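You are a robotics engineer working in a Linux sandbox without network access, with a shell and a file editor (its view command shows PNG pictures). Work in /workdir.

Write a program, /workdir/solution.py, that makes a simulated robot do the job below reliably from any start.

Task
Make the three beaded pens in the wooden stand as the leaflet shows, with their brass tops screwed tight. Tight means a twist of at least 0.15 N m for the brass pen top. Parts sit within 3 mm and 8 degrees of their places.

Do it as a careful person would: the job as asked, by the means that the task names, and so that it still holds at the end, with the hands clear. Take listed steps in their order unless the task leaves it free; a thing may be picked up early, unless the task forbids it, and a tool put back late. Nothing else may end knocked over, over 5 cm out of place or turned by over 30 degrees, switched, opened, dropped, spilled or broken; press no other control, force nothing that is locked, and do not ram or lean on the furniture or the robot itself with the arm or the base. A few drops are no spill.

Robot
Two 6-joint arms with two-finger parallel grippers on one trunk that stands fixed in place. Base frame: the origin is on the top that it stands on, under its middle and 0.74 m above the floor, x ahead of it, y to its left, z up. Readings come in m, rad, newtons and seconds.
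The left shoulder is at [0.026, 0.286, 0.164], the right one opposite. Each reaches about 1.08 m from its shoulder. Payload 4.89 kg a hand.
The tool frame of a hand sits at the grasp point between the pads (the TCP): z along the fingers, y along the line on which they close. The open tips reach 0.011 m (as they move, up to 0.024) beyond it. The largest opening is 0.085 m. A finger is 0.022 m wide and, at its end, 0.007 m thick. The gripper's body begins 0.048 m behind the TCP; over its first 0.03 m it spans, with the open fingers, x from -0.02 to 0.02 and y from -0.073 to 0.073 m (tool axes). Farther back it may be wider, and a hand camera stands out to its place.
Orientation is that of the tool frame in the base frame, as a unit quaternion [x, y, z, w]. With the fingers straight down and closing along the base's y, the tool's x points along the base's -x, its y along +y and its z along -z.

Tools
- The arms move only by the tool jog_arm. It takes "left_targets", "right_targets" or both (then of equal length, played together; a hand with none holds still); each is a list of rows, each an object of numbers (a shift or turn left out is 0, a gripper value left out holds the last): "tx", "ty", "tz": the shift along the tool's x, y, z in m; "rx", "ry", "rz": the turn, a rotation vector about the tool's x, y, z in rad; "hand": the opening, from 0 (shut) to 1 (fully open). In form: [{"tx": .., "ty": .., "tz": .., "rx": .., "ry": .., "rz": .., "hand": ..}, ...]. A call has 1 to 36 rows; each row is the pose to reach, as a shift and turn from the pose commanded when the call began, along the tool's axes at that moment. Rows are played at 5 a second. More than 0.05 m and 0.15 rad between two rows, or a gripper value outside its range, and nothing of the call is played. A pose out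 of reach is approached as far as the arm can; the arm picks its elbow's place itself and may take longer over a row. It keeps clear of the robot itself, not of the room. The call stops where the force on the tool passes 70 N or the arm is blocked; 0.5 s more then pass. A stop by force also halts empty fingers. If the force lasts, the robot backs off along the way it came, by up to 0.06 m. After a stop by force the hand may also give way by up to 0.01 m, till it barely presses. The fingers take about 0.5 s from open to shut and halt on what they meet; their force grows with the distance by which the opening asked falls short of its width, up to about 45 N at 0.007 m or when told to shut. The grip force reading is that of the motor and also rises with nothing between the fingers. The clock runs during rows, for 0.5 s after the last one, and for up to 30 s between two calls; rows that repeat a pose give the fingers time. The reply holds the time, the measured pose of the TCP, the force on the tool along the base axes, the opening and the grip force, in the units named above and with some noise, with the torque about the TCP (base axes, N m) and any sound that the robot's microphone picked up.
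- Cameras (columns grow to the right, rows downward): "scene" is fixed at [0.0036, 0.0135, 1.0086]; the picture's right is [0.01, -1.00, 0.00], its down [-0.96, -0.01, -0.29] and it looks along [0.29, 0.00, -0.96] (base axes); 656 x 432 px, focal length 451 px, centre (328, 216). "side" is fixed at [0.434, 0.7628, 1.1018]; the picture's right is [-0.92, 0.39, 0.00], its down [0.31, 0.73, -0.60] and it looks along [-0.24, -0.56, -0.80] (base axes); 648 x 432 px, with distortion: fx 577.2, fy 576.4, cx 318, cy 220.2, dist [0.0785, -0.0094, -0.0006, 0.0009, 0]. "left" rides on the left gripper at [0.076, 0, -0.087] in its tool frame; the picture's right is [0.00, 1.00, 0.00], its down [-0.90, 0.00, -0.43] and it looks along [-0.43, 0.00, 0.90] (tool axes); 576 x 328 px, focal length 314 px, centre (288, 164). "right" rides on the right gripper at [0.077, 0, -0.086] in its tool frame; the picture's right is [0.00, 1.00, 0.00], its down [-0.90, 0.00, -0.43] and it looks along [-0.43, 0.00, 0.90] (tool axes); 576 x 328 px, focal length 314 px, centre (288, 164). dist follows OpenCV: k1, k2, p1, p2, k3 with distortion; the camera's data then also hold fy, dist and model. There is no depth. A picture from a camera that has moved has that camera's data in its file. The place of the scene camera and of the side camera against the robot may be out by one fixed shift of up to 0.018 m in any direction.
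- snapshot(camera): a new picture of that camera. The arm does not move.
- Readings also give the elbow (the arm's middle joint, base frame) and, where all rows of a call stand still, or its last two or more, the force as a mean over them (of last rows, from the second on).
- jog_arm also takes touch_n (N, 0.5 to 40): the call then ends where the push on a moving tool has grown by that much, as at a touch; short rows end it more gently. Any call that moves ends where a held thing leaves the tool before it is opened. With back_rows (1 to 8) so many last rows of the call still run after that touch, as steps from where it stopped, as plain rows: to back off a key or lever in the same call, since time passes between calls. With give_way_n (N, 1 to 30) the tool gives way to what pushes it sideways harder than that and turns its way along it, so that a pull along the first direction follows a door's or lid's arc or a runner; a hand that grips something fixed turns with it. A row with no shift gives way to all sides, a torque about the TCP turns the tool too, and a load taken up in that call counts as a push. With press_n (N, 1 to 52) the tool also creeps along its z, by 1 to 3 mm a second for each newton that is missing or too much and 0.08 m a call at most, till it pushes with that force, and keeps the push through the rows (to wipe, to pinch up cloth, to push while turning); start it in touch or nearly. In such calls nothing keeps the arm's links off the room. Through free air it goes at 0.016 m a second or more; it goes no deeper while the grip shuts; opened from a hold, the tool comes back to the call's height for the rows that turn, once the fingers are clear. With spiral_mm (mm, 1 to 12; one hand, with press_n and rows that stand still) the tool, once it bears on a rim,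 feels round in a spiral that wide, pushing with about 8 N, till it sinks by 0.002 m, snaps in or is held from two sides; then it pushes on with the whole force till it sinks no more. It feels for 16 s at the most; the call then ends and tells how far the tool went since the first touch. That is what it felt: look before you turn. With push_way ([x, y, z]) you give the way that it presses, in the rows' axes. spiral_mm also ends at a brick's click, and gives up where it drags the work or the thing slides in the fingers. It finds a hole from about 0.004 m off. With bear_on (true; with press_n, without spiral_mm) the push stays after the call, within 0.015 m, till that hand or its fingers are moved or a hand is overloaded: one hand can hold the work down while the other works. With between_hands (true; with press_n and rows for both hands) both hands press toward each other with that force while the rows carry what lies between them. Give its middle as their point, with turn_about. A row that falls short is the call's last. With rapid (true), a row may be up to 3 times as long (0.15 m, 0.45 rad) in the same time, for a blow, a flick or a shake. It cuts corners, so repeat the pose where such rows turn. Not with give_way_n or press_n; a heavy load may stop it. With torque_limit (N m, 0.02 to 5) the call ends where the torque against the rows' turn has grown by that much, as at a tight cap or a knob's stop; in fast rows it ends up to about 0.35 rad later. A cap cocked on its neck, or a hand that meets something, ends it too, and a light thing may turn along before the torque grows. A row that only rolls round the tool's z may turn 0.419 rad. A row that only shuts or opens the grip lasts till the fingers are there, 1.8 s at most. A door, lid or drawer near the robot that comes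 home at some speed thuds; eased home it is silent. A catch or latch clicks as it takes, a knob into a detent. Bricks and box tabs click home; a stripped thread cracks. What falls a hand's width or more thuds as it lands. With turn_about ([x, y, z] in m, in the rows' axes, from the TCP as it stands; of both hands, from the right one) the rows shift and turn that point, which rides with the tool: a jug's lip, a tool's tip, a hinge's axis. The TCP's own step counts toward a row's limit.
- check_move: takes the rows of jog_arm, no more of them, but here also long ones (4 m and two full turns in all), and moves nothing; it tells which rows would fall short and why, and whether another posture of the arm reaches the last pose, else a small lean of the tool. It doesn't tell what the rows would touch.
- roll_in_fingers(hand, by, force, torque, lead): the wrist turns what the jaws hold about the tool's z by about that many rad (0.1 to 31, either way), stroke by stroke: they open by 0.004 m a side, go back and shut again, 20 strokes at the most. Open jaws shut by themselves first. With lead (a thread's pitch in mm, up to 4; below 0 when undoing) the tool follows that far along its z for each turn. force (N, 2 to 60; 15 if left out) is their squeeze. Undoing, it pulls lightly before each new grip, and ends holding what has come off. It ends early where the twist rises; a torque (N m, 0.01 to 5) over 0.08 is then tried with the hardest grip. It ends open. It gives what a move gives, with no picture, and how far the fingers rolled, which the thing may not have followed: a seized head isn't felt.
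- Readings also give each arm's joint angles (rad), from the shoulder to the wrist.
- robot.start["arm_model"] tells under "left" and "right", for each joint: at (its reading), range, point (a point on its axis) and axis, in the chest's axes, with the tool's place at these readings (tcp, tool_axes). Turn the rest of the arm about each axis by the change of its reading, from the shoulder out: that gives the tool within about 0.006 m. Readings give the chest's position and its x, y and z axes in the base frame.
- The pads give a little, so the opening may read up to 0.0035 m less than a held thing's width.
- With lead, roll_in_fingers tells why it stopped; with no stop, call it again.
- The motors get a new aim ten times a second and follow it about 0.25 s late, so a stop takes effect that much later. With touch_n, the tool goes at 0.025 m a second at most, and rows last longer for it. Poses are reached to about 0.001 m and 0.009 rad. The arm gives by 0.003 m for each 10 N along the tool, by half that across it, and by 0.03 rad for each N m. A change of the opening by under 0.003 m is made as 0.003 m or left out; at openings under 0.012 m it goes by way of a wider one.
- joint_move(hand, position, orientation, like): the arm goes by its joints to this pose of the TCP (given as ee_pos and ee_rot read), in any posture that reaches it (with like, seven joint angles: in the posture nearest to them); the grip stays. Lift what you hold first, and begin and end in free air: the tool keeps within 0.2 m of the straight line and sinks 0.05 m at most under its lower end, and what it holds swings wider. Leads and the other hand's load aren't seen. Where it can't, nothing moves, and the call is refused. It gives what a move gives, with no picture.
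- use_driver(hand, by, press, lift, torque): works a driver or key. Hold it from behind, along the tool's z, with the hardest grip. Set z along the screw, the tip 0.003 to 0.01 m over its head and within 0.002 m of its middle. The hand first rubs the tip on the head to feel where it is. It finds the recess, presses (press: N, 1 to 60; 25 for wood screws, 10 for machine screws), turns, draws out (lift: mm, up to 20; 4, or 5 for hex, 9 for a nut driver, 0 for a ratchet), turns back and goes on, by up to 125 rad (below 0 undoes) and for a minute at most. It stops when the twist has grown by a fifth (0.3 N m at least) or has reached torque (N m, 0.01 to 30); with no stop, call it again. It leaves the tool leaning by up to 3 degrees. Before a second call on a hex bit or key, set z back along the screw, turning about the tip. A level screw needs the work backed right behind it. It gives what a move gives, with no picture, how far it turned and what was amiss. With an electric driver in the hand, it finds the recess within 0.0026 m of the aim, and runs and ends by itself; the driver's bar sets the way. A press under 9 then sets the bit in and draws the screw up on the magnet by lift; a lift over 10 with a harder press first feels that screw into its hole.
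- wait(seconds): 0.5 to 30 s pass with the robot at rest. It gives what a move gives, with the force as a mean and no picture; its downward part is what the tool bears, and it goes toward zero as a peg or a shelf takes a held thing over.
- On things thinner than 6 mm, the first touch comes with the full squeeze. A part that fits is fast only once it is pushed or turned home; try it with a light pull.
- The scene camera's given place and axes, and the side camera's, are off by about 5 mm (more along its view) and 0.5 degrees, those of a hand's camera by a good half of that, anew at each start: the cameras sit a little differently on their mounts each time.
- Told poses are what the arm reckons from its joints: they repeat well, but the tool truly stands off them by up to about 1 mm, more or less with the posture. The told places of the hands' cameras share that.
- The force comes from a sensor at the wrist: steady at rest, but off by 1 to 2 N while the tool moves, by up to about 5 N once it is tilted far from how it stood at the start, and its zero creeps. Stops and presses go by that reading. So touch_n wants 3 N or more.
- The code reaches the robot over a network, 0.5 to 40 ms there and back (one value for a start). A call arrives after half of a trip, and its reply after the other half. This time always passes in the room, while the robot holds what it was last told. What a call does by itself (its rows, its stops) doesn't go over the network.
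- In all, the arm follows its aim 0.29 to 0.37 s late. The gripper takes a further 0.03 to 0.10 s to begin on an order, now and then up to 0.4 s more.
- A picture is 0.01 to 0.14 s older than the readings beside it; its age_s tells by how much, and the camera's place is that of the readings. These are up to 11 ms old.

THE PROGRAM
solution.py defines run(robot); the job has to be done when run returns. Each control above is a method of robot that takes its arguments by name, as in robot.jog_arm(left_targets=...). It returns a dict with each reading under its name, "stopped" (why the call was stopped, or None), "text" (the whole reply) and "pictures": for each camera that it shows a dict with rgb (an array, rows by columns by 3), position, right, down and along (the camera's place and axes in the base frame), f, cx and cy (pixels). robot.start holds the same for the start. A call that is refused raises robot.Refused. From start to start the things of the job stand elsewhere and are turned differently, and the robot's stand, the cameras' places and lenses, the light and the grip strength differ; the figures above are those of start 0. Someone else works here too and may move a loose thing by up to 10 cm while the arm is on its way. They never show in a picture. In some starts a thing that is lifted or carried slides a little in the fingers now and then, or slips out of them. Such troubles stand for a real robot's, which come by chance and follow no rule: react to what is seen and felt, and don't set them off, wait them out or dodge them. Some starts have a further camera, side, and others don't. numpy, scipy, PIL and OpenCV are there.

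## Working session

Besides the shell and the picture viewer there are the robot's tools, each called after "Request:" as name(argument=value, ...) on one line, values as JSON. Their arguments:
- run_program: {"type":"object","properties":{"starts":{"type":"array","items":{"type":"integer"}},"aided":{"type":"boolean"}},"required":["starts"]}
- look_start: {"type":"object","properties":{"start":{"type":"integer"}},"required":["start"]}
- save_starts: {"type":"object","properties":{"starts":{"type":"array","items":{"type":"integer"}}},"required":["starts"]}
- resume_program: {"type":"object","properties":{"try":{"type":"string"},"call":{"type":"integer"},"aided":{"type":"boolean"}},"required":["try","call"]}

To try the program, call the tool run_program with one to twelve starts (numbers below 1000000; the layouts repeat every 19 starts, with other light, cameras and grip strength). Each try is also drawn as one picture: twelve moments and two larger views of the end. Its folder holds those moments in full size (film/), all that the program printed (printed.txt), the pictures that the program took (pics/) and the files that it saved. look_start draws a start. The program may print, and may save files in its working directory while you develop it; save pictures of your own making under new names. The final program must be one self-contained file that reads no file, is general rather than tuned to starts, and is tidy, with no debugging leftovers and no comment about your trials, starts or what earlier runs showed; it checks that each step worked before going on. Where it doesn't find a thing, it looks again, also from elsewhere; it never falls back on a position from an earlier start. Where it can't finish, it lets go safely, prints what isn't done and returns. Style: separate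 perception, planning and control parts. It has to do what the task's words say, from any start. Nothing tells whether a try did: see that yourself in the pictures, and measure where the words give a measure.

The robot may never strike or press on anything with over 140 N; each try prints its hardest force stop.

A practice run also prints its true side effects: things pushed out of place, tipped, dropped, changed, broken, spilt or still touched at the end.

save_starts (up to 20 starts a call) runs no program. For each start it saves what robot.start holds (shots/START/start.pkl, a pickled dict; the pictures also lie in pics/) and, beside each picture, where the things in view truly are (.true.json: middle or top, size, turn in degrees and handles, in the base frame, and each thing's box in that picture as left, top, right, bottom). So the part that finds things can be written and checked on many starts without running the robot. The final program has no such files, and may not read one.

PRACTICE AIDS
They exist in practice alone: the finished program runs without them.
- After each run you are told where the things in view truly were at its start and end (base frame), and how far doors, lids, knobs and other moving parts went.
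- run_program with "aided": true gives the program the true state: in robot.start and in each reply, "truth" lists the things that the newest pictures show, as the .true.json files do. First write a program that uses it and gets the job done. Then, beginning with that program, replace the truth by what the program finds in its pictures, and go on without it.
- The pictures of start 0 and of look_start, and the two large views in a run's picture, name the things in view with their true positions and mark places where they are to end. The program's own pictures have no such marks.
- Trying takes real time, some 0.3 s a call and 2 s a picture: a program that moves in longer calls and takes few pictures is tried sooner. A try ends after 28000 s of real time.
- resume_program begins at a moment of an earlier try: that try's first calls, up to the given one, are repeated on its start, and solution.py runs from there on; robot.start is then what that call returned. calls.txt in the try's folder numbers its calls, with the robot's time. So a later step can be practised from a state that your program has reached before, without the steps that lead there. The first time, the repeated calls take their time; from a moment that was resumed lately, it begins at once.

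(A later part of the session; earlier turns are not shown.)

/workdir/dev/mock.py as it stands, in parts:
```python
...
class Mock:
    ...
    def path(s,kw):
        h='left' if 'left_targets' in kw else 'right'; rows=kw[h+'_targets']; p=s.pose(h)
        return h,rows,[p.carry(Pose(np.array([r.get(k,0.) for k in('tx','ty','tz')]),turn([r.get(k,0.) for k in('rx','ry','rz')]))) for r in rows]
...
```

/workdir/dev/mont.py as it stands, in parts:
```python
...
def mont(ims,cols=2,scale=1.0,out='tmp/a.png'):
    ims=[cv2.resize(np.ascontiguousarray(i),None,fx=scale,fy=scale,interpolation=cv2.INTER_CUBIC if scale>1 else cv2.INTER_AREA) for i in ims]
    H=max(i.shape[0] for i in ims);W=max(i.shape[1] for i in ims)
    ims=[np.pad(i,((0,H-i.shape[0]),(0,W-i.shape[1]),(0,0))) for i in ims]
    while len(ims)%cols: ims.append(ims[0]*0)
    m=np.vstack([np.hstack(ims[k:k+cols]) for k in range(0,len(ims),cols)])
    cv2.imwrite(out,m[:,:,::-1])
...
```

Request:
run_program(starts=[152,153,155,156,157,158,159,160,163,165,168,169], aided=false)

```text
start 152: the program ran to its end; ended at 1304 s after 814 calls; force stops 0; side effects: none; picture: runs/036_start152/film.png
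truly, at the start (base frame, m): wooden pen stand middle [0.209, -0.041, 0.02], turned -100.0 degrees; red round bead middle [0.244, 0.248, 0.016], turned 38.0 degrees; white disc bead middle [0.305, 0.17, 0.018], turned -90.0 degrees; green faceted bead middle [0.255, 0.332, 0.007], turned 65.0 degrees; gold beadable pen middle [0.29, -0.35, 0.075], turned -90.0 degrees; teal faceted bead middle [0.394, 0.318, 0.007], turned -153.0 degrees; blue round bead middle [0.306, 0.017, 0.008], turned -170.0 degrees; orange disc bead middle [0.305, 0.23, 0.018], turned -90.0 degrees; pink beadable pen middle [0.29, -0.23, 0.075], turned -90.0 degrees; yellow disc bead middle [0.195, 0.23, 0.018], turned -90.0 degrees; purple faceted bead middle [0.142, 0.253, 0.007], turned 156.0 degrees; pink round bead middle [0.247, 0.192, 0.016], turned -170.0 degrees; blue beadable pen middle [0.29, -0.29, 0.075], turned -90.0 degrees; brass pen top middle [0.375, -0.28, 0.008], turned 44.0 degrees; brass pen top middle [0.241, -0.243, 0.016], turned -9.0 degrees; brass pen top middle [0.238, -0.333, 0.016], turned 167.0 degrees
truly, at the end (base frame, m): wooden pen stand middle [0.21, -0.041, 0.02], turned -100.0 degrees; red round bead middle [0.222, 0.024, 0.104], turned -12.0 degrees; white disc bead middle [0.221, 0.024, 0.117], turned -146.0 degrees; green faceted bead middle [0.221, 0.024, 0.129], turned 16.0 degrees; gold beadable pen middle [0.222, 0.024, 0.075], turned -42.0 degrees; teal faceted bead middle [0.211, -0.04, 0.103], turned 112.0 degrees; blue round bead middle [0.211, -0.04, 0.118], turned 113.0 degrees; orange disc bead middle [0.211, -0.04, 0.131], turned -175.0 degrees; pink beadable pen middle [0.211, -0.041, 0.075], turned -97.0 degrees; yellow disc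 bead middle [0.199, -0.105, 0.101], turned -110.0 degrees; purple faceted bead middle [0.199, -0.105, 0.113], turned 105.0 degrees; pink round bead middle [0.199, -0.105, 0.128], turned 153.0 degrees; blue beadable pen middle [0.2, -0.105, 0.075], turned -128.0 degrees; brass pen top middle [0.199, -0.105, 0.145], turned 69.0 degrees; brass pen top middle [0.211, -0.041, 0.145], turned -21.0 degrees; brass pen top middle [0.222, 0.024, 0.145], turned 168.0 degrees

start 153: the program ran to its end; ended at 1258 s after 731 calls; force stops 0; side effects: none; picture: runs/036_start153/film.png
truly, at the start (base frame, m): wooden pen stand middle [0.283, -0.008, 0.02], turned -4.0 degrees; red round bead middle [0.335, 0.352, 0.016], turned 142.0 degrees; white disc bead middle [0.405, 0.27, 0.018], turned -90.0 degrees; green faceted bead middle [0.458, 0.201, 0.007], turned -158.0 degrees; gold beadable pen middle [0.39, -0.25, 0.075], turned -90.0 degrees; teal faceted bead middle [0.212, 0.25, 0.007], turned 17.0 degrees; blue round bead middle [0.465, 0.238, 0.008], turned -167.0 degrees; orange disc bead middle [0.405, 0.33, 0.018], turned -90.0 degrees; pink beadable pen middle [0.39, -0.13, 0.075], turned -90.0 degrees; yellow disc bead middle [0.295, 0.33, 0.018], turned -90.0 degrees; purple faceted bead middle [0.198, 0.372, 0.007], turned -19.0 degrees; pink round bead middle [0.384, 0.384, 0.016], turned 18.0 degrees; blue beadable pen middle [0.39, -0.19, 0.075], turned -90.0 degrees; brass pen top middle [0.252, 0.157, 0.008], turned 107.0 degrees; brass pen top middle [0.351, -0.19, 0.016], turned 110.0 degrees; brass pen top middle [0.305, -0.25, 0.021], turned 90.0 degrees
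truly, at the end (base frame, m): wooden pen stand middle [0.284, -0.007, 0.02], turned -4.0 degrees; red round bead middle [0.22, -0.001, 0.104], turned 14.0 degrees; white disc bead middle [0.219, -0.002, 0.117], turned -179.0 degrees; green faceted bead middle [0.22, -0.002, 0.129], turned 126.0 degrees; gold beadable pen middle [0.219, -0.002, 0.075], turned -83.0 degrees; teal faceted bead middle [0.284, -0.007, 0.103], turned -1.0 degrees; blue round bead middle [0.284, -0.007, 0.118], turned 122.0 degrees; orange disc bead middle [0.284, -0.007, 0.131], turned 164.0 degrees; pink beadable pen middle [0.284, -0.006, 0.075], turned -91.0 degrees; yellow disc bead middle [0.349, -0.011, 0.101], turned 143.0 degrees; purple faceted bead middle [0.348, -0.011, 0.113], turned -82.0 degrees; pink round bead middle [0.349, -0.012, 0.128], turned -75.0 degrees; blue beadable pen middle [0.349, -0.011, 0.075], turned -36.0 degrees; brass pen top middle [0.349, -0.011, 0.145], turned 55.0 degrees; brass pen top middle [0.219, -0.002, 0.145], turned 114.0 degrees; brass pen top middle [0.284, -0.006, 0.145], turned 101.0 degrees

start 155: the program ran to its end; ended at 1387 s after 838 calls; force stops 0; side effects: none; picture: runs/036_start155/film.png
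truly, at the start (base frame, m): wooden pen stand middle [0.249, 0.01, 0.02], turned -106.0 degrees; red round bead middle [0.3, 0.28, 0.021], turned -90.0 degrees; white disc bead middle [0.355, 0.22, 0.018], turned -90.0 degrees; green faceted bead middle [0.315, 0.421, 0.007], turned 120.0 degrees; gold beadable pen middle [0.34, -0.3, 0.075], turned -90.0 degrees; teal faceted bead middle [0.353, 0.041, 0.007], turned -95.0 degrees; blue round bead middle [0.406, 0.115, 0.008], turned -11.0 degrees; orange disc bead middle [0.355, 0.28, 0.018], turned -90.0 degrees; pink beadable pen middle [0.34, -0.18, 0.075], turned -90.0 degrees; yellow disc bead middle [0.245, 0.28, 0.018], turned -90.0 degrees; purple faceted bead middle [0.167, 0.329, 0.007], turned -42.0 degrees; pink round bead middle [0.3, 0.22, 0.021], turned -90.0 degrees; blue beadable pen middle [0.34, -0.24, 0.075], turned -90.0 degrees; brass pen top middle [0.243, -0.138, 0.008], turned -13.0 degrees; brass pen top middle [0.311, -0.181, 0.016], turned 41.0 degrees; brass pen top middle [0.317, -0.272, 0.016], turned -61.0 degrees
truly, at the end (base frame, m): wooden pen stand middle [0.247, 0.01, 0.02], turned -106.0 degrees; red round bead middle [0.263, 0.073, 0.104], turned -133.0 degrees; white disc bead middle [0.263, 0.073, 0.117], turned -127.0 degrees; green faceted bead middle [0.263, 0.073, 0.129], turned 92.0 degrees; gold beadable pen middle [0.264, 0.073, 0.075], turned -42.0 degrees; teal faceted bead middle [0.247, 0.01, 0.103], turned -100.0 degrees; blue round bead middle [0.246, 0.011, 0.118], turned -93.0 degrees; orange disc bead middle [0.247, 0.011, 0.131], turned -156.0 degrees; pink beadable pen middle [0.246, 0.011, 0.075], turned -115.0 degrees; yellow disc bead middle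 [0.229, -0.052, 0.101], turned 114.0 degrees; purple faceted bead middle [0.229, -0.053, 0.113], turned 165.0 degrees; pink round bead middle [0.229, -0.053, 0.128], turned 164.0 degrees; blue beadable pen middle [0.229, -0.052, 0.075], turned -126.0 degrees; brass pen top middle [0.229, -0.052, 0.145], turned 10.0 degrees; brass pen top middle [0.264, 0.073, 0.145], turned 67.0 degrees; brass pen top middle [0.246, 0.011, 0.145], turned -36.0 degrees

start 156: the program ran to its end; ended at 1364 s after 793 calls; force stops 0; side effects: none; picture: runs/036_start156/film.png
truly, at the start (base frame, m): wooden pen stand middle [0.191, 0.016, 0.02], turned 43.0 degrees; red round bead middle [0.25, 0.28, 0.021], turned -90.0 degrees; white disc bead middle [0.305, 0.22, 0.018], turned -90.0 degrees; green faceted bead middle [0.369, 0.271, 0.007], turned -159.0 degrees; gold beadable pen middle [0.29, -0.3, 0.075], turned -90.0 degrees; teal faceted bead middle [0.297, 0.42, 0.007], turned 146.0 degrees; blue round bead middle [0.151, 0.314, 0.009], turned 107.0 degrees; orange disc bead middle [0.305, 0.28, 0.018], turned -90.0 degrees; pink beadable pen middle [0.29, -0.18, 0.075], turned -90.0 degrees; yellow disc bead middle [0.195, 0.28, 0.018], turned -90.0 degrees; purple faceted bead middle [0.367, 0.193, 0.007], turned -111.0 degrees; pink round bead middle [0.25, 0.22, 0.021], turned -90.0 degrees; blue beadable pen middle [0.29, -0.24, 0.075], turned -90.0 degrees; brass pen top middle [0.186, -0.383, 0.008], turned -92.0 degrees; brass pen top middle [0.259, -0.231, 0.016], turned -69.0 degrees; brass pen top middle [0.205, -0.3, 0.021], turned 90.0 degrees
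truly, at the end (base frame, m): wooden pen stand middle [0.192, 0.016, 0.02], turned 43.0 degrees; red round bead middle [0.145, -0.028, 0.104], turned -104.0 degrees; white disc bead middle [0.145, -0.028, 0.117], turned 157.0 degrees; green faceted bead middle [0.145, -0.028, 0.129], turned 144.0 degrees; gold beadable pen middle [0.145, -0.028, 0.075], turned -81.0 degrees; teal faceted bead middle [0.192, 0.016, 0.103], turned 93.0 degrees; blue round bead middle [0.192, 0.016, 0.118], turned -37.0 degrees; orange disc bead middle [0.193, 0.016, 0.131], turned -177.0 degrees; pink beadable pen middle [0.192, 0.016, 0.075], turned -116.0 degrees; yellow disc bead middle [0.24, 0.061, 0.101], turned -142.0 degrees; purple faceted bead middle [0.24, 0.06, 0.113], turned -145.0 degrees; pink round bead middle [0.239, 0.06, 0.128], turned -156.0 degrees; blue beadable pen middle [0.239, 0.06, 0.075], turned -40.0 degrees; brass pen top middle [0.192, 0.016, 0.145], turned -93.0 degrees; brass pen top middle [0.239, 0.061, 0.145], turned -55.0 degrees; brass pen top middle [0.145, -0.028, 0.145], turned 51.0 degrees

start 157: the program ran to its end; ended at 1341 s after 774 calls; force stops 0; side effects: none; picture: runs/036_start157/film.png
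truly, at the start (base frame, m): wooden pen stand middle [0.243, -0.03, 0.02], turned -38.0 degrees; red round bead middle [0.268, 0.305, 0.016], turned 94.0 degrees; white disc bead middle [0.305, 0.22, 0.018], turned -90.0 degrees; green faceted bead middle [0.211, 0.407, 0.007], turned -171.0 degrees; gold beadable pen middle [0.29, -0.3, 0.075], turned -90.0 degrees; teal faceted bead middle [0.348, 0.389, 0.007], turned -169.0 degrees; blue round bead middle [0.29, 0.414, 0.008], turned -27.0 degrees; orange disc bead middle [0.305, 0.28, 0.018], turned -90.0 degrees; pink beadable pen middle [0.29, -0.18, 0.075], turned -90.0 degrees; yellow disc bead middle [0.195, 0.28, 0.018], turned -90.0 degrees; purple faceted bead middle [0.136, 0.152, 0.007], turned 173.0 degrees; pink round bead middle [0.211, 0.233, 0.017], turned -66.0 degrees; blue beadable pen middle [0.29, -0.24, 0.075], turned -90.0 degrees; brass pen top middle [0.148, -0.234, 0.008], turned 166.0 degrees; brass pen top middle [0.239, -0.276, 0.016], turned -32.0 degrees; brass pen top middle [0.205, -0.3, 0.021], turned 90.0 degrees
truly, at the end (base frame, m): wooden pen stand middle [0.244, -0.03, 0.02], turned -38.0 degrees; red round bead middle [0.194, 0.011, 0.104], turned 33.0 degrees; white disc bead middle [0.193, 0.011, 0.117], turned 151.0 degrees; green faceted bead middle [0.193, 0.011, 0.129], turned 150.0 degrees; gold beadable pen middle [0.193, 0.011, 0.075], turned -62.0 degrees; teal faceted bead middle [0.245, -0.03, 0.103], turned 84.0 degrees; blue round bead middle [0.245, -0.03, 0.118], turned -16.0 degrees; orange disc bead middle [0.244, -0.03, 0.131], turned -156.0 degrees; pink beadable pen middle [0.244, -0.03, 0.075], turned -85.0 degrees; yellow disc bead middle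 [0.295, -0.07, 0.101], turned -165.0 degrees; purple faceted bead middle [0.295, -0.07, 0.113], turned 72.0 degrees; pink round bead middle [0.294, -0.07, 0.128], turned -171.0 degrees; blue beadable pen middle [0.295, -0.07, 0.075], turned -98.0 degrees; brass pen top middle [0.294, -0.07, 0.145], turned 149.0 degrees; brass pen top middle [0.244, -0.03, 0.145], turned -25.0 degrees; brass pen top middle [0.193, 0.011, 0.145], turned 80.0 degrees

start 158: the program ran to its end; ended at 1392 s after 807 calls; force stops 0; side effects: none; picture: runs/036_start158/film.png
truly, at the start (base frame, m): wooden pen stand middle [0.337, -0.026, 0.02], turned 55.0 degrees; red round bead middle [0.344, 0.288, 0.021], turned 154.0 degrees; white disc bead middle [0.404, 0.172, 0.018], turned -89.0 degrees; green faceted bead middle [0.457, 0.091, 0.007], turned -135.0 degrees; gold beadable pen middle [0.39, -0.35, 0.075], turned -90.0 degrees; teal faceted bead middle [0.256, 0.179, 0.007], turned -133.0 degrees; blue round bead middle [0.212, 0.255, 0.008], turned 124.0 degrees; orange disc bead middle [0.402, 0.232, 0.018], turned -89.0 degrees; pink beadable pen middle [0.39, -0.23, 0.075], turned -90.0 degrees; yellow disc bead middle [0.292, 0.23, 0.018], turned -89.0 degrees; purple faceted bead middle [0.313, 0.362, 0.007], turned 117.0 degrees; pink round bead middle [0.363, 0.197, 0.016], turned -79.0 degrees; blue beadable pen middle [0.39, -0.29, 0.075], turned -90.0 degrees; brass pen top middle [0.371, -0.164, 0.008], turned -145.0 degrees; brass pen top middle [0.358, -0.326, 0.016], turned -74.0 degrees; brass pen top middle [0.326, -0.283, 0.016], turned 152.0 degrees
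truly, at the end (base frame, m): wooden pen stand middle [0.335, -0.027, 0.02], turned 54.0 degrees; red round bead middle [0.296, -0.079, 0.104], turned -66.0 degrees; white disc bead middle [0.296, -0.079, 0.117], turned -115.0 degrees; green faceted bead middle [0.296, -0.079, 0.129], turned -178.0 degrees; gold beadable pen middle [0.296, -0.08, 0.075], turned -76.0 degrees; teal faceted bead middle [0.334, -0.027, 0.103], turned -127.0 degrees; blue round bead middle [0.334, -0.027, 0.118], turned 17.0 degrees; orange disc bead middle [0.334, -0.027, 0.131], turned -124.0 degrees; pink beadable pen middle [0.334, -0.027, 0.075], turned -142.0 degrees; yellow disc bead middle [0.372, 0.026, 0.101], turned -171.0 degrees; purple faceted bead middle [0.372, 0.026, 0.113], turned 84.0 degrees; pink round bead middle [0.372, 0.026, 0.128], turned -95.0 degrees; blue beadable pen middle [0.372, 0.026, 0.075], turned -6.0 degrees; brass pen top middle [0.334, -0.027, 0.145], turned -169.0 degrees; brass pen top middle [0.296, -0.08, 0.145], turned -50.0 degrees; brass pen top middle [0.372, 0.026, 0.145], turned -165.0 degrees

start 159: the program ran to its end; ended at 1305 s after 803 calls; force stops 0; side effects: none; picture: runs/036_start159/film.png
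truly, at the start (base frame, m): wooden pen stand middle [0.309, -0.006, 0.02], turned 99.0 degrees; red round bead middle [0.359, 0.254, 0.016], turned 76.0 degrees; white disc bead middle [0.405, 0.22, 0.018], turned -90.0 degrees; green faceted bead middle [0.408, 0.075, 0.007], turned -48.0 degrees; gold beadable pen middle [0.39, -0.3, 0.075], turned -90.0 degrees; teal faceted bead middle [0.239, 0.396, 0.007], turned 155.0 degrees; blue round bead middle [0.444, 0.256, 0.008], turned -134.0 degrees; orange disc bead middle [0.405, 0.28, 0.018], turned -90.0 degrees; pink beadable pen middle [0.39, -0.18, 0.075], turned -90.0 degrees; yellow disc bead middle [0.295, 0.28, 0.018], turned -90.0 degrees; purple faceted bead middle [0.402, 0.384, 0.007], turned -28.0 degrees; pink round bead middle [0.35, 0.22, 0.021], turned -90.0 degrees; blue beadable pen middle [0.39, -0.24, 0.075], turned -90.0 degrees; brass pen top middle [0.408, -0.131, 0.008], turned -123.0 degrees; brass pen top middle [0.333, -0.235, 0.016], turned -142.0 degrees; brass pen top middle [0.305, -0.3, 0.021], turned 90.0 degrees
truly, at the end (base frame, m): wooden pen stand middle [0.308, -0.007, 0.02], turned 98.0 degrees; red round bead middle [0.318, -0.072, 0.104], turned -41.0 degrees; white disc bead middle [0.318, -0.072, 0.117], turned -159.0 degrees; green faceted bead middle [0.318, -0.072, 0.129], turned 167.0 degrees; gold beadable pen middle [0.317, -0.072, 0.075], turned -149.0 degrees; teal faceted bead middle [0.307, -0.008, 0.103], turned 4.0 degrees; blue round bead middle [0.307, -0.008, 0.118], turned 49.0 degrees; orange disc bead middle [0.307, -0.007, 0.131], turned 140.0 degrees; pink beadable pen middle [0.307, -0.007, 0.075], turned 169.0 degrees; yellow disc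 bead middle [0.298, 0.058, 0.101], turned -155.0 degrees; purple faceted bead middle [0.298, 0.057, 0.113], turned -99.0 degrees; pink round bead middle [0.298, 0.057, 0.128], turned -120.0 degrees; blue beadable pen middle [0.298, 0.057, 0.075], turned -96.0 degrees; brass pen top middle [0.317, -0.072, 0.145], turned 147.0 degrees; brass pen top middle [0.307, -0.007, 0.145], turned 148.0 degrees; brass pen top middle [0.298, 0.058, 0.145], turned 114.0 degrees

start 160: the program ran to its end; ended at 1403 s after 810 calls; force stops 0; side effects: none; picture: runs/036_start160/film.png
truly, at the start (base frame, m): wooden pen stand middle [0.303, -0.009, 0.02], turned -90.0 degrees; red round bead middle [0.29, 0.19, 0.016], turned 25.0 degrees; white disc bead middle [0.355, 0.17, 0.018], turned -90.0 degrees; green faceted bead middle [0.39, 0.06, 0.007], turned -13.0 degrees; gold beadable pen middle [0.34, -0.35, 0.075], turned -90.0 degrees; teal faceted bead middle [0.176, 0.23, 0.007], turned -174.0 degrees; blue round bead middle [0.409, 0.335, 0.008], turned 124.0 degrees; orange disc bead middle [0.355, 0.23, 0.018], turned -90.0 degrees; pink beadable pen middle [0.34, -0.23, 0.075], turned -90.0 degrees; yellow disc bead middle [0.245, 0.23, 0.018], turned -90.0 degrees; purple faceted bead middle [0.408, 0.225, 0.007], turned 28.0 degrees; pink round bead middle [0.29, 0.282, 0.016], turned 146.0 degrees; blue beadable pen middle [0.34, -0.29, 0.075], turned -90.0 degrees; brass pen top middle [0.177, 0.079, 0.008], turned -129.0 degrees; brass pen top middle [0.289, -0.292, 0.016], turned 29.0 degrees; brass pen top middle [0.295, -0.251, 0.016], turned 164.0 degrees
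truly, at the end (base frame, m): wooden pen stand middle [0.302, -0.01, 0.02], turned -90.0 degrees; red round bead middle [0.301, 0.055, 0.104], turned -65.0 degrees; white disc bead middle [0.301, 0.056, 0.117], turned -76.0 degrees; green faceted bead middle [0.301, 0.055, 0.129], turned -54.0 degrees; gold beadable pen middle [0.301, 0.055, 0.075], turned -69.0 degrees; teal faceted bead middle [0.301, -0.011, 0.103], turned 69.0 degrees; blue round bead middle [0.301, -0.011, 0.118], turned 106.0 degrees; orange disc bead middle [0.301, -0.011, 0.131], turned 172.0 degrees; pink beadable pen middle [0.302, -0.01, 0.075], turned -126.0 degrees; yellow disc bead middle [0.302, -0.075, 0.101], turned 154.0 degrees; purple faceted bead middle [0.302, -0.075, 0.113], turned -100.0 degrees; pink round bead middle [0.302, -0.075, 0.128], turned 32.0 degrees; blue beadable pen middle [0.302, -0.075, 0.075], turned -101.0 degrees; brass pen top middle [0.302, -0.075, 0.145], turned -168.0 degrees; brass pen top middle [0.301, 0.056, 0.145], turned 23.0 degrees; brass pen top middle [0.302, -0.01, 0.145], turned 155.0 degrees

start 163: the program ran to its end; ended at 2098 s after 1300 calls; force stops 0; side effects: none; picture: runs/036_start163/film.png
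truly, at the start (base frame, m): wooden pen stand middle [0.342, -0.093, 0.02], turned 90.0 degrees; red round bead middle [0.343, 0.19, 0.016], turned 87.0 degrees; white disc bead middle [0.405, 0.12, 0.018], turned -90.0 degrees; green faceted bead middle [0.273, 0.308, 0.007], turned 168.0 degrees; gold beadable pen middle [0.39, -0.4, 0.075], turned -90.0 degrees; teal faceted bead middle [0.493, 0.274, 0.007], turned 53.0 degrees; blue round bead middle [0.298, 0.239, 0.021], turned -128.0 degrees; orange disc bead middle [0.405, 0.18, 0.018], turned -90.0 degrees; pink beadable pen middle [0.39, -0.28, 0.075], turned -90.0 degrees; yellow disc bead middle [0.295, 0.18, 0.018], turned -90.0 degrees; purple faceted bead middle [0.275, 0.055, 0.007], turned 108.0 degrees; pink round bead middle [0.353, 0.147, 0.016], turned -96.0 degrees; blue beadable pen middle [0.39, -0.34, 0.075], turned -90.0 degrees; brass pen top middle [0.232, -0.375, 0.008], turned 85.0 degrees; brass pen top middle [0.307, -0.284, 0.022], turned 65.0 degrees; brass pen top middle [0.335, -0.34, 0.016], turned 13.0 degrees
truly, at the end (base frame, m): wooden pen stand middle [0.351, -0.092, 0.02], turned 87.0 degrees; red round bead middle [0.348, -0.157, 0.104], turned 16.0 degrees; white disc bead middle [0.348, -0.157, 0.117], turned -81.0 degrees; green faceted bead middle [0.348, -0.157, 0.129], turned 112.0 degrees; gold beadable pen middle [0.347, -0.157, 0.075], turned -76.0 degrees; teal faceted bead middle [0.35, -0.092, 0.103], turned -21.0 degrees; blue round bead middle [0.35, -0.092, 0.118], turned 63.0 degrees; orange disc bead middle [0.35, -0.092, 0.131], turned 160.0 degrees; pink beadable pen middle [0.35, -0.092, 0.075], turned -172.0 degrees; yellow disc bead middle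 [0.355, -0.028, 0.101], turned 106.0 degrees; purple faceted bead middle [0.355, -0.028, 0.113], turned -98.0 degrees; pink round bead middle [0.355, -0.027, 0.128], turned 68.0 degrees; blue beadable pen middle [0.355, -0.027, 0.075], turned 104.0 degrees; brass pen top middle [0.35, -0.092, 0.145], turned 24.0 degrees; brass pen top middle [0.355, -0.027, 0.145], turned 66.0 degrees; brass pen top middle [0.348, -0.157, 0.145], turned 19.0 degrees

start 165: the program ran to its end; ended at 1307 s after 761 calls; force stops 0; side effects: none; picture: runs/036_start165/film.png
truly, at the start (base frame, m): wooden pen stand middle [0.374, -0.006, 0.02], turned -102.0 degrees; red round bead middle [0.35, 0.28, 0.021], turned -90.0 degrees; white disc bead middle [0.405, 0.22, 0.018], turned -90.0 degrees; green faceted bead middle [0.197, 0.205, 0.007], turned -112.0 degrees; gold beadable pen middle [0.39, -0.3, 0.075], turned -90.0 degrees; teal faceted bead middle [0.279, 0.087, 0.007], turned -89.0 degrees; blue round bead middle [0.246, 0.33, 0.008], turned 163.0 degrees; orange disc bead middle [0.405, 0.28, 0.018], turned -90.0 degrees; pink beadable pen middle [0.39, -0.18, 0.075], turned -90.0 degrees; yellow disc bead middle [0.295, 0.28, 0.018], turned -90.0 degrees; purple faceted bead middle [0.464, 0.215, 0.007], turned 29.0 degrees; pink round bead middle [0.333, 0.337, 0.016], turned 162.0 degrees; blue beadable pen middle [0.39, -0.24, 0.075], turned -90.0 degrees; brass pen top middle [0.357, 0.146, 0.008], turned 151.0 degrees; brass pen top middle [0.349, -0.245, 0.016], turned 98.0 degrees; brass pen top middle [0.298, -0.205, 0.016], turned 39.0 degrees
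truly, at the end (base frame, m): wooden pen stand middle [0.374, -0.005, 0.02], turned -102.0 degrees; red round bead middle [0.388, 0.059, 0.104], turned -126.0 degrees; white disc bead middle [0.388, 0.059, 0.117], turned -63.0 degrees; green faceted bead middle [0.388, 0.059, 0.129], turned -136.0 degrees; gold beadable pen middle [0.388, 0.059, 0.075], turned -45.0 degrees; teal faceted bead middle [0.374, -0.005, 0.103], turned -159.0 degrees; blue round bead middle [0.374, -0.005, 0.118], turned 69.0 degrees; orange disc bead middle [0.374, -0.005, 0.131], turned -144.0 degrees; pink beadable pen middle [0.374, -0.005, 0.075], turned -126.0 degrees; yellow disc bead middle [0.361, -0.069, 0.101], turned -138.0 degrees; purple faceted bead middle [0.361, -0.069, 0.113], turned -18.0 degrees; pink round bead middle [0.362, -0.069, 0.128], turned 93.0 degrees; blue beadable pen middle [0.361, -0.069, 0.075], turned -125.0 degrees; brass pen top middle [0.374, -0.005, 0.145], turned 113.0 degrees; brass pen top middle [0.361, -0.069, 0.145], turned 134.0 degrees; brass pen top middle [0.388, 0.059, 0.145], turned 104.0 degrees

start 168: the program ran to its end; ended at 1539 s after 826 calls; force stops 0; side effects: none; picture: runs/036_start168/film.png
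truly, at the start (base frame, m): wooden pen stand middle [0.195, -0.032, 0.02], turned -19.0 degrees; red round bead middle [0.2, 0.28, 0.021], turned -90.0 degrees; white disc bead middle [0.255, 0.22, 0.018], turned -90.0 degrees; green faceted bead middle [0.095, 0.27, 0.007], turned -4.0 degrees; gold beadable pen middle [0.24, -0.3, 0.075], turned -90.0 degrees; teal faceted bead middle [0.113, 0.087, 0.007], turned 168.0 degrees; blue round bead middle [0.074, 0.17, 0.008], turned 45.0 degrees; orange disc bead middle [0.255, 0.28, 0.018], turned -90.0 degrees; pink beadable pen middle [0.24, -0.18, 0.075], turned -90.0 degrees; yellow disc bead middle [0.145, 0.28, 0.018], turned -90.0 degrees; purple faceted bead middle [0.339, 0.306, 0.007], turned -143.0 degrees; pink round bead middle [0.215, 0.225, 0.016], turned 51.0 degrees; blue beadable pen middle [0.24, -0.24, 0.075], turned -90.0 degrees; brass pen top middle [0.055, -0.232, 0.008], turned 50.0 degrees; brass pen top middle [0.229, -0.27, 0.016], turned 122.0 degrees; brass pen top middle [0.163, -0.189, 0.017], turned 110.0 degrees
truly, at the end (base frame, m): wooden pen stand middle [0.194, -0.031, 0.02], turned -19.0 degrees; red round bead middle [0.133, -0.009, 0.104], turned -44.0 degrees; white disc bead middle [0.133, -0.01, 0.117], turned -155.0 degrees; green faceted bead middle [0.133, -0.009, 0.129], turned -19.0 degrees; gold beadable pen middle [0.133, -0.01, 0.075], turned -62.0 degrees; teal faceted bead middle [0.195, -0.031, 0.103], turned 162.0 degrees; blue round bead middle [0.194, -0.031, 0.118], turned -38.0 degrees; orange disc bead middle [0.194, -0.031, 0.131], turned -129.0 degrees; pink beadable pen middle [0.194, -0.031, 0.075], turned -63.0 degrees; yellow disc bead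 middle [0.255, -0.053, 0.101], turned -129.0 degrees; purple faceted bead middle [0.255, -0.053, 0.113], turned 128.0 degrees; pink round bead middle [0.256, -0.053, 0.128], turned 15.0 degrees; blue beadable pen middle [0.255, -0.053, 0.075], turned -72.0 degrees; brass pen top middle [0.194, -0.031, 0.145], turned 17.0 degrees; brass pen top middle [0.255, -0.053, 0.145], turned 137.0 degrees; brass pen top middle [0.133, -0.01, 0.145], turned 148.0 degrees

start 169: the program ran to its end; ended at 1244 s after 751 calls; force stops 0; side effects: none; picture: runs/036_start169/film.png
truly, at the start (base frame, m): wooden pen stand middle [0.354, -0.013, 0.02], turned 56.0 degrees; red round bead middle [0.369, 0.297, 0.016], turned -67.0 degrees; white disc bead middle [0.404, 0.237, 0.018], turned -94.0 degrees; green faceted bead middle [0.243, 0.142, 0.007], turned 140.0 degrees; gold beadable pen middle [0.39, -0.3, 0.075], turned -90.0 degrees; teal faceted bead middle [0.451, 0.349, 0.007], turned 40.0 degrees; blue round bead middle [0.325, 0.199, 0.008], turned 138.0 degrees; orange disc bead middle [0.408, 0.297, 0.018], turned -94.0 degrees; pink beadable pen middle [0.39, -0.18, 0.075], turned -90.0 degrees; yellow disc bead middle [0.298, 0.305, 0.018], turned -94.0 degrees; purple faceted bead middle [0.409, 0.399, 0.007], turned 168.0 degrees; pink round bead middle [0.356, 0.254, 0.016], turned -27.0 degrees; blue beadable pen middle [0.39, -0.24, 0.075], turned -90.0 degrees; brass pen top middle [0.292, -0.3, 0.017], turned -64.0 degrees; brass pen top middle [0.354, -0.24, 0.016], turned -142.0 degrees; brass pen top middle [0.331, -0.281, 0.016], turned -117.0 degrees
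truly, at the end (base frame, m): wooden pen stand middle [0.354, -0.012, 0.02], turned 55.0 degrees; red round bead middle [0.317, -0.066, 0.104], turned 85.0 degrees; white disc bead middle [0.316, -0.066, 0.117], turned 85.0 degrees; green faceted bead middle [0.317, -0.065, 0.129], turned -14.0 degrees; gold beadable pen middle [0.316, -0.065, 0.075], turned 180.0 degrees; teal faceted bead middle [0.354, -0.012, 0.103], turned -73.0 degrees; blue round bead middle [0.354, -0.012, 0.118], turned 91.0 degrees; orange disc bead middle [0.353, -0.012, 0.131], turned -156.0 degrees; pink beadable pen middle [0.353, -0.012, 0.075], turned -102.0 degrees; yellow disc bead middle [0.391, 0.041, 0.101], turned -165.0 degrees; purple faceted bead middle [0.391, 0.041, 0.113], turned 75.0 degrees; pink round bead middle [0.391, 0.041, 0.128], turned -92.0 degrees; blue beadable pen middle [0.391, 0.041, 0.075], turned -59.0 degrees; brass pen top middle [0.316, -0.065, 0.145], turned 179.0 degrees; brass pen top middle [0.353, -0.012, 0.145], turned -126.0 degrees; brass pen top middle [0.391, 0.041, 0.145], turned -111.0 degrees
```

```bash
cd /workdir; for d in runs/036_*; do echo "== $d: $(cat $d/printed.txt | head -5)"; done; ls runs/036_start163; head -20 runs/036_start163/calls.txt
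```

```text
== runs/036_start152: 
== runs/036_start153: 
== runs/036_start155: 
== runs/036_start156: 
== runs/036_start157: 
== runs/036_start158: 
== runs/036_start159: 
== runs/036_start160: 
== runs/036_start163: 
== runs/036_start165: 
== runs/036_start168: 
== runs/036_start169: 
calls.txt
film
film.png
pics
printed.txt
solution.py
1 1.5 s jog_arm
2 2.9 s jog_arm
3 2.9 s check_move
4 6.1 s jog_arm
5 6.2 s check_move
6 10.0 s jog_arm
7 10.0 s snapshot
8 10.1 s check_move
9 12.3 s jog_arm
10 12.3 s snapshot
11 12.3 s check_move
12 14.5 s jog_arm
13 14.6 s snapshot
14 15.1 s check_move
15 18.9 s jog_arm
16 19.0 s check_move
17 22.8 s jog_arm
18 23.8 s jog_arm
19 23.8 s snapshot
20 23.8 s check_move
```

View /workdir/runs/036_start163/film.png

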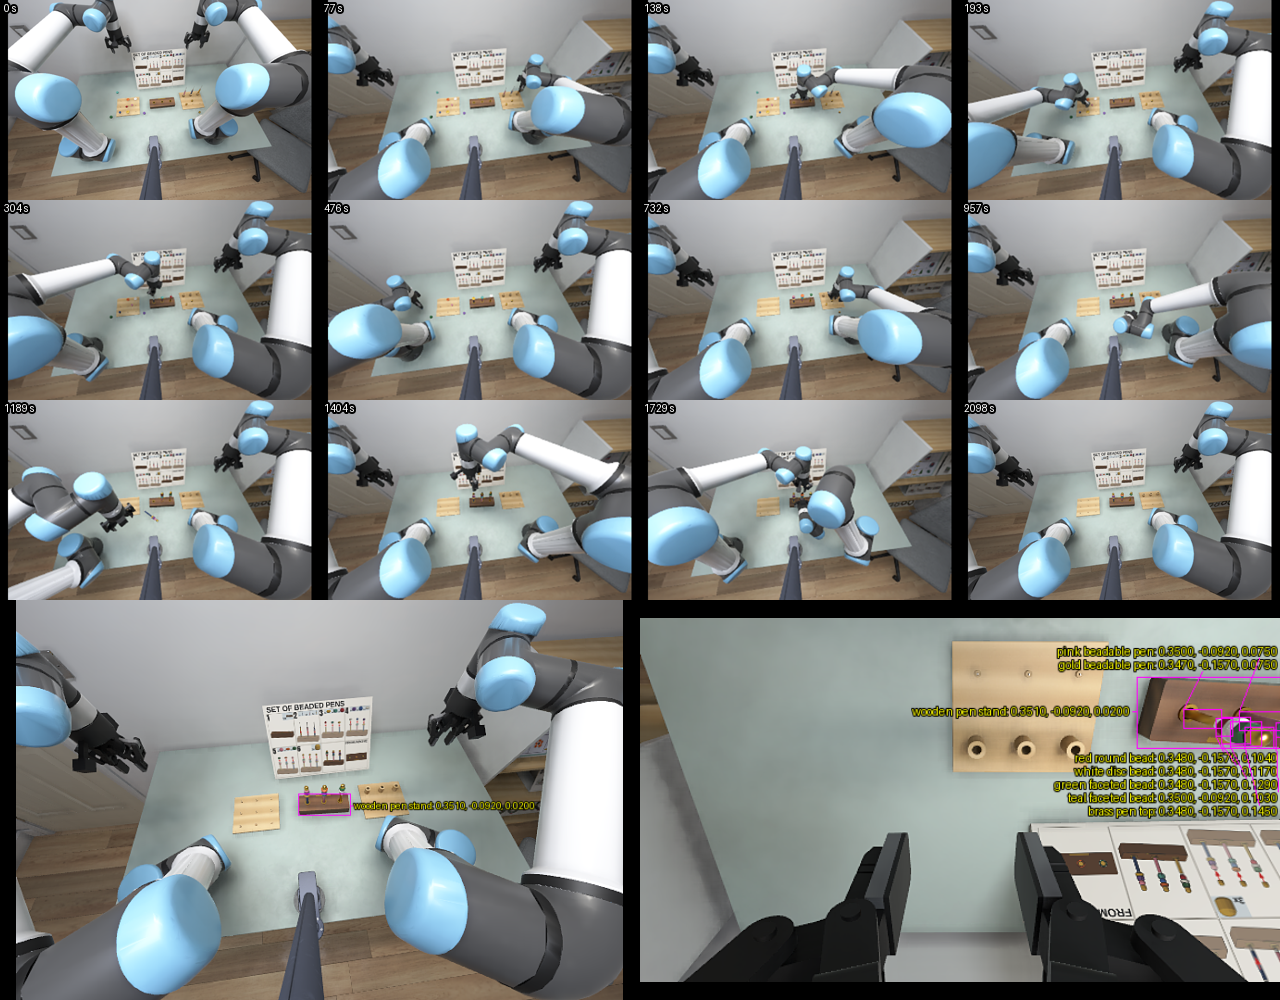

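```bash
cd /workdir; ls runs/036_start163/film; ls runs/036_start163/pics | wc -l; ls runs/036_start163/pics | grep png | tr '\n' ' ' | cut -c1-3000; cat dev/mont.py; cat dev/S
```

```text
00_0s.png
01_77s.png
02_138s.png
03_193s.png
04_304s.png
05_476s.png
06_732s.png
07_957s.png
08_1189s.png
09_1404s.png
10_1729s.png
11_2098s.png
516
000_left.png 000_right.png 000_scene.png 000_side.png 008_right.png 012_right.png 015_right.png 022_left.png 026_left.png 029_left.png 036_right.png 039_right.png 043_right.png 048_right.png 053_right.png 056_right.png 064_right.png 069_right.png 072_right.png 076_right.png 081_right.png 086_right.png 089_right.png 096_right.png 1003_left.png 1006_left.png 1009_left.png 1016_right.png 1019_right.png 101_right.png 1022_right.png 1025_right.png 1028_right.png 1031_right.png 1034_right.png 1037_right.png 1040_right.png 1043_right.png 1046_right.png 1049_right.png 104_right.png 1053_right.png 1059_left.png 1062_left.png 107_right.png 1126_right.png 112_right.png 1133_left.png 1136_left.png 117_right.png 120_right.png 1222_left.png 1228_right.png 1231_right.png 128_right.png 1300_right.png 1303_right.png 1315_right.png 1318_right.png 1321_right.png 1324_right.png 1327_right.png 1330_right.png 1342_right.png 1345_right.png 1348_right.png 1351_right.png 1354_right.png 1357_right.png 135_left.png 1360_right.png 1363_right.png 138_left.png 141_left.png 146_left.png 150_left.png 153_left.png 160_left.png 165_left.png 168_left.png 171_left.png 176_left.png 180_left.png 184_left.png 190_left.png 195_left.png 198_left.png 201_left.png 209_left.png 215_left.png 219_left.png 225_left.png 230_left.png 233_left.png 236_left.png 244_left.png 250_left.png 253_left.png 260_left.png 264_left.png 267_left.png 317_left.png 320_left.png 324_left.png 328_left.png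 339_left.png 342_left.png 345_left.png 349_left.png 353_left.png 356_left.png 363_left.png 367_left.png 370_left.png 373_left.png 377_left.png 382_left.png 385_left.png 391_left.png 397_right.png 401_right.png 404_right.png 408_right.png 412_right.png 415_right.png 421_right.png 428_left.png 431_left.png 434_left.png 441_left.png 448_left.png 451_left.png 457_left.png 461_left.png 464_left.png 467_left.png 471_left.png 476_left.png 479_left.png 485_left.png 491_right.png 494_right.png 497_right.png 502_right.png 506_right.png 509_right.png 515_right.png 521_left.png 525_left.png 528_left.png 532_left.png 541_left.png 544_left.png 551_left.png 557_right.png 560_right.png 593_right.png 596_right.png 599_right.png 606_left.png 609_left.png 612_left.png 615_left.png 618_left.png 623_right.png 626_right.png 629_right.png 633_right.png 644_right.png 647_right.png 650_right.png 654_right.png 658_right.png 661_right.png 702_left.png 706_left.png 709_left.png 712_left.png 715_left.png 718_left.png 721_left.png 724_left.png 727_left.png 730_left.png 737_right.png 740_right.png 743_right.png 746_right.png 750_right.png 753_right.png 756_right.png 759_right.png 762_right.png 765_right.png 768_right.png 771_right.png 774_right.png 777_right.png 783_left.png 786_left.png 789_left.png 792_left.png 796_left.png 799_left.png 802_left.png 805_left.png 808_left.png 814_right.png 817_right.png 820_right.png 823_right.png 826_right.png 829_right.png 832_right.png 835_right.png 838_right.png 842_right.png 845_right.png 850_left.png 8
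import sys,glob,pickle,cv2,numpy as np
def load(f): return pickle.load(open(f,'rb'))
def mont(ims,cols=2,scale=1.0,out='tmp/a.png'):
    ims=[cv2.resize(np.ascontiguousarray(i),None,fx=scale,fy=scale,interpolation=cv2.INTER_CUBIC if scale>1 else cv2.INTER_AREA) for i in ims]
    H=max(i.shape[0] for i in ims);W=max(i.shape[1] for i in ims)
    ims=[np.pad(i,((0,H-i.shape[0]),(0,W-i.shape[1]),(0,0))) for i in ims]
    while len(ims)%cols: ims.append(ims[0]*0)
    m=np.vstack([np.hstack(ims[k:k+cols]) for k in range(0,len(ims),cols)])
    cv2.imwrite(out,m[:,:,::-1])
if __name__=='__main__':
    fs=sorted(glob.glob(sys.argv[1]))
    mont([load(f)['pic']['rgb'][::-1,::-1] for f in fs],int(sys.argv[2]),float(sys.argv[3]))
def proj(pic,P):
    d=np.asarray(P)-pic['position']; z=d@pic['along']
    return np.stack([pic['cx']+pic['f']*(d@pic['right'])/z,pic['cy']+pic['f']*(d@pic['down'])/z],-1)
def ortho(pic,o,ex,ey,xr,yr,res=0.0005,grid=0.02):
    xs=np.arange(*xr,res); ys=np.arange(*yr,res)
    P=np.array(o)+xs[None,:,None]*np.array(ex)+ys[:,None,None]*np.array(ey)
    uv=(proj(pic,P)-0.5).astype(np.float32)
    im=cv2.remap(pic['rgb'],uv[...,0],uv[...,1],cv2.INTER_CUBIC)
    if grid:
        im=(255*(im/255.)**0.6).astype(np.uint8)
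        for x in np.arange(np.ceil(xr[0]/grid)*grid,xr[1],grid):
            i=int((x-xr[0])/res); im[::3,min(i,im.shape[1]-1)]=(255,0,0); cv2.putText(im,'%d'%round(x*1000),(i+1,10),0,0.35,(255,255,0))
        for y in np.arange(np.ceil(yr[0]/grid)*grid,yr[1],grid):
            i=int((y-yr[0])/res); im[min(i,im.shape[0]-1),::3]=(255,0,0); cv2.putText(im,'%d'%round(y*1000),(1,i-1),0,0.35,(255,255,0))
    return im
#!/usr/bin/env python3
import sys; sys.path.insert(0,'/workdir/dev')
from lib import *
V=run_views(sys.argv[1]); a,b=map(int,sys.argv[2:4]); n=[i for i in V.numbers if a<=i<=b]; print(n); sheet(V,n,3 if len(n)>4 else 2)
```

```bash
cd /workdir; awk '$2>640 && $2<1560 && $4!="check_move" {printf "%s:%s:%s ", $1,int($2),substr($4,1,4)}' runs/036_start163/calls.txt | cut -c1-9000
```

```text
392:641:jog_ 393:644:jog_ 394:646:jog_ 395:647:wait 396:649:jog_ 397:650:jog_ 398:650:snap 399:652:jog_ 400:654:wait 401:656:jog_ 403:659:jog_ 404:659:snap 406:663:jog_ 407:663:snap 408:665:jog_ 409:666:jog_ 410:670:jog_ 411:671:jog_ 412:673:jog_ 413:673:snap 415:679:jog_ 416:680:jog_ 417:680:snap 419:683:jog_ 420:683:snap 422:688:jog_ 423:688:snap 424:689:jog_ 425:692:jog_ 426:693:jog_ 427:693:snap 428:695:jog_ 430:699:jog_ 431:699:snap 433:702:jog_ 434:702:snap 435:704:jog_ 436:706:jog_ 437:710:jog_ 438:711:jog_ 439:713:jog_ 440:713:snap 442:719:jog_ 443:720:jog_ 445:723:jog_ 446:723:snap 448:726:jog_ 449:726:snap 451:731:jog_ 452:731:snap 453:732:jog_ 454:735:jog_ 455:736:jog_ 456:736:snap 457:738:jog_ 459:742:jog_ 460:742:snap 462:746:jog_ 463:746:snap 464:748:jog_ 465:749:jog_ 466:752:jog_ 467:753:jog_ 468:754:jog_ 469:754:snap 471:759:jog_ 472:760:jog_ 474:767:jog_ 475:767:snap 477:771:jog_ 478:771:snap 480:774:jog_ 481:774:snap 482:775:jog_ 483:778:jog_ 484:779:jog_ 485:779:snap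 486:781:jog_ 488:787:jog_ 489:793:jog_ 491:796:jog_ 493:800:jog_ 494:800:snap 496:806:jog_ 497:806:snap 498:808:jog_ 499:809:jog_ 500:812:jog_ 501:813:jog_ 502:815:jog_ 503:815:snap 505:822:jog_ 506:823:jog_ 508:826:jog_ 509:827:snap 511:830:jog_ 512:830:snap 514:842:jog_ 515:843:jog_ 516:846:jog_ 517:848:jog_ 519:855:jog_ 520:856:jog_ 521:859:jog_ 522:860:wait 523:861:jog_ 524:862:jog_ 525:863:jog_ 526:864:jog_ 527:865:jog_ 528:866:jog_ 529:867:jog_ 530:869:wait 531:870:jog_ 532:872:jog_ 533:875:jog_ 534:876:jog_ 535:878:jog_ 536:880:jog_ 537:882:jog_ 539:888:jog_ 540:889:jog_ 542:892:jog_ 543:894:jog_ 544:894:snap 546:896:jog_ 547:896:snap 549:898:jog_ 550:898:snap 552:902:jog_ 554:906:jog_ 555:908:jog_ 556:908:snap 558:910:jog_ 559:910:snap 561:912:jog_ 562:912:snap 564:919:jog_ 565:919:snap 567:923:jog_ 568:923:snap 570:928:jog_ 572:931:jog_ 573:931:snap 575:935:jog_ 576:935:snap 578:942:jog_ 579:942:snap 580:943:jog_ 581:946:jog_ 582:947:jog_ 583:947:snap 584:949:jog_ 586:956:jog_ 587:959:jog_ 588:960:jog_ 589:962:jog_ 591:968:jog_ 592:969:jog_ 593:969:snap 595:972:jog_ 596:972:snap 598:976:jog_ 599:976:snap 600:977:jog_ 601:980:jog_ 602:981:jog_ 603:981:snap 604:983:jog_ 606:987:jog_ 607:987:snap 609:991:jog_ 610:991:snap 611:993:jog_ 612:995:jog_ 613:997:jog_ 614:998:jog_ 615:1000:jog_ 616:1001:jog_ 617:1003:jog_ 618:1005:jog_ 619:1006:jog_ 620:1008:jog_ 621:1010:jog_ 622:1011:jog_ 623:1013:jog_ 624:1014:jog_ 625:1016:jog_ 626:1018:jog_ 627:1019:jog_ 628:1021:jog_ 629:1023:jog_ 630:1024:jog_ 631:1026:jog_ 632:1027:jog_ 633:1030:jog_ 634:1031:jog_ 635:1032:jog_ 636:1034:jog_ 637:1036:jog_ 638:1037:jog_ 639:1040:jog_ 641:1046:jog_ 642:1048:jog_ 643:1049:jog_ 645:1054:jog_ 646:1055:jog_ 648:1058:jog_ 649:1060:jog_ 650:1060:snap 652:1062:jog_ 653:1062:snap 655:1065:jog_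 656:1065:snap 658:1067:jog_ 659:1067:snap 661:1075:jog_ 662:1075:snap 664:1077:jog_ 665:1077:snap 667:1081:jog_ 668:1081:snap 670:1083:jog_ 671:1083:snap 673:1088:jog_ 674:1088:snap 676:1094:jog_ 677:1094:snap 679:1099:jog_ 680:1103:jog_ 682:1106:jog_ 683:1108:jog_ 684:1108:snap 686:1110:jog_ 687:1110:snap 689:1112:jog_ 690:1112:snap 692:1115:jog_ 693:1115:snap 695:1122:jog_ 696:1122:snap 698:1125:jog_ 699:1125:snap 701:1128:jog_ 702:1128:snap 704:1131:jog_ 705:1131:snap 707:1136:jog_ 708:1136:snap 710:1142:jog_ 711:1142:snap 713:1154:jog_ 714:1154:snap 716:1157:jog_ 717:1157:snap 719:1161:jog_ 720:1161:snap 722:1164:jog_ 723:1164:snap 725:1169:jog_ 727:1173:jog_ 728:1174:jog_ 729:1174:snap 731:1176:jog_ 732:1176:snap 734:1179:jog_ 735:1179:snap 737:1181:jog_ 738:1181:snap 740:1189:jog_ 741:1189:snap 743:1191:jog_ 744:1191:snap 746:1195:jog_ 747:1195:snap 749:1198:jog_ 750:1198:snap 752:1202:jog_ 753:1202:snap 755:1206:jog_ 757:1210:jog_ 758:1211:jog_ 759:1211:snap 761:1213:jog_ 762:1213:snap 764:1216:jog_ 765:1216:snap 767:1218:jog_ 768:1218:snap 770:1226:jog_ 771:1226:snap 773:1228:jog_ 774:1228:snap 776:1232:jog_ 777:1232:snap 779:1235:jog_ 780:1235:snap 782:1239:jog_ 783:1239:snap 785:1266:jog_ 786:1266:snap 788:1270:jog_ 789:1270:snap 791:1275:jog_ 793:1280:jog_ 794:1280:snap 795:1281:jog_ 796:1284:jog_ 797:1285:jog_ 798:1285:snap 799:1287:jog_ 801:1290:jog_ 802:1290:snap 804:1294:jog_ 805:1294:snap 806:1295:jog_ 807:1297:jog_ 808:1301:jog_ 809:1302:jog_ 810:1305:jog_ 811:1305:snap 813:1311:jog_ 814:1312:jog_ 815:1312:snap 817:1315:jog_ 818:1315:snap 820:1321:jog_ 822:1326:jog_ 823:1326:snap 825:1329:jog_ 826:1329:snap 827:1332:jog_ 829:1337:jog_ 831:1341:jog_ 832:1343:jog_ 833:1343:snap 835:1345:jog_ 836:1345:snap 838:1348:jog_ 839:1348:snap 841:1352:jog_ 843:1356:jog_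 844:1357:jog_ 845:1357:snap 847:1359:jog_ 848:1359:snap 850:1362:jog_ 851:1362:snap 853:1369:jog_ 854:1369:snap 856:1373:jog_ 857:1373:snap 859:1376:jog_ 861:1379:jog_ 862:1381:jog_ 863:1381:snap 865:1383:jog_ 866:1383:snap 868:1385:jog_ 869:1385:snap 871:1389:jog_ 873:1392:jog_ 874:1393:jog_ 875:1393:snap 877:1396:jog_ 878:1396:snap 880:1398:jog_ 881:1398:snap 883:1406:jog_ 884:1406:snap 886:1409:jog_ 887:1409:snap 889:1413:jog_ 891:1417:jog_ 892:1418:jog_ 893:1418:snap 895:1420:jog_ 896:1420:snap 898:1423:jog_ 899:1423:snap 901:1427:jog_ 903:1431:jog_ 904:1432:jog_ 905:1432:snap 907:1434:jog_ 908:1434:snap 910:1437:jog_ 911:1437:snap 913:1443:jog_ 914:1443:snap 916:1446:jog_ 917:1446:snap 919:1450:jog_ 921:1454:jog_ 922:1455:jog_ 923:1455:snap 925:1457:jog_ 926:1457:snap 928:1459:jog_ 929:1459:snap 931:1462:jog_ 932:1462:snap 934:1470:jog_ 935:1470:snap 937:1472:jog_ 938:1472:snap 940:1476:jog_ 941:1476:snap 943:1478:jog_ 944:1478:snap 946:1483:jog_ 947:1483:snap 949:1489:jog_ 950:1489:snap 952:1494:jog_ 953:1498:jog_ 955:1502:jog_ 956:1503:jog_ 957:1503:snap 959:1506:jog_ 960:1506:snap 962:1508:jog_ 963:1508:snap 965:1510:jog_ 966:1510:snap 968:1518:jog_ 969:1518:snap 971:1520:jog_ 972:1520:snap 974:1524:jog_ 975:1524:snap 977:1527:jog_ 978:1527:snap 980:1531:jog_ 981:1531:snap 983:1538:jog_ 984:1538:snap 986:1550:jog_ 987:1550:snap 989:1553:jog_ 990:1553:snap 
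```

View /workdir/runs/036_start163/film/08_1189s.png

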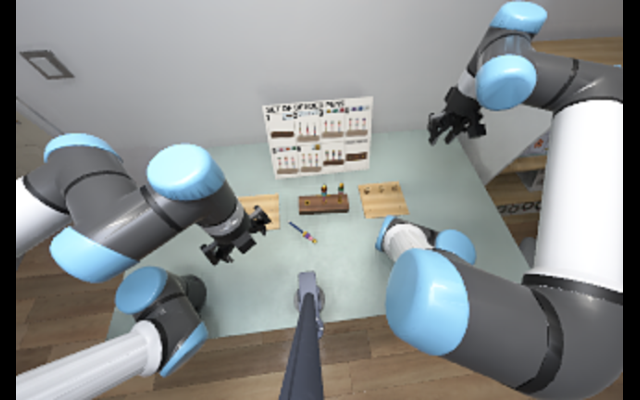

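```bash
cd /workdir; cat > tmp/m163.py <<'E'
import sys,glob,re,cv2,numpy as np
sys.path.insert(0,'dev')
from mont import mont
run=sys.argv[1]; a,b=int(sys.argv[2]),int(sys.argv[3]); step=int(sys.argv[4]) if len(sys.argv)>4 else 1
fs=sorted(glob.glob(f'runs/{run}/pics/*.png'),key=lambda f:int(re.search(r'/(\d+)_',f.split('pics')[1]).group(1)))
fs=[f for f in fs if a<=int(re.search(r'/(\d+)_',f.split('pics')[1]).group(1))<=b][::step]
ims=[]
for f in fs:
    im=np.ascontiguousarray(cv2.imread(f)[::-1,::-1,::-1]); cv2.putText(im,f.split('/')[-1][:-4],(5,25),0,0.9,(255,0,0),2); ims.append(im)
print([f.split('/')[-1][:-4] for f in fs])
mont(ims,4 if len(ims)>9 else 3,0.66 if len(ims)>9 else .85)
E
python tmp/m163.py 036_start163 520 665
```

```text
['521_left', '525_left', '528_left', '532_left', '541_left', '544_left', '551_left', '557_right', '560_right', '593_right', '596_right', '599_right', '606_left', '609_left', '612_left', '615_left', '618_left', '623_right', '626_right', '629_right', '633_right', '644_right', '647_right', '650_right', '654_right', '658_right', '661_right']
```

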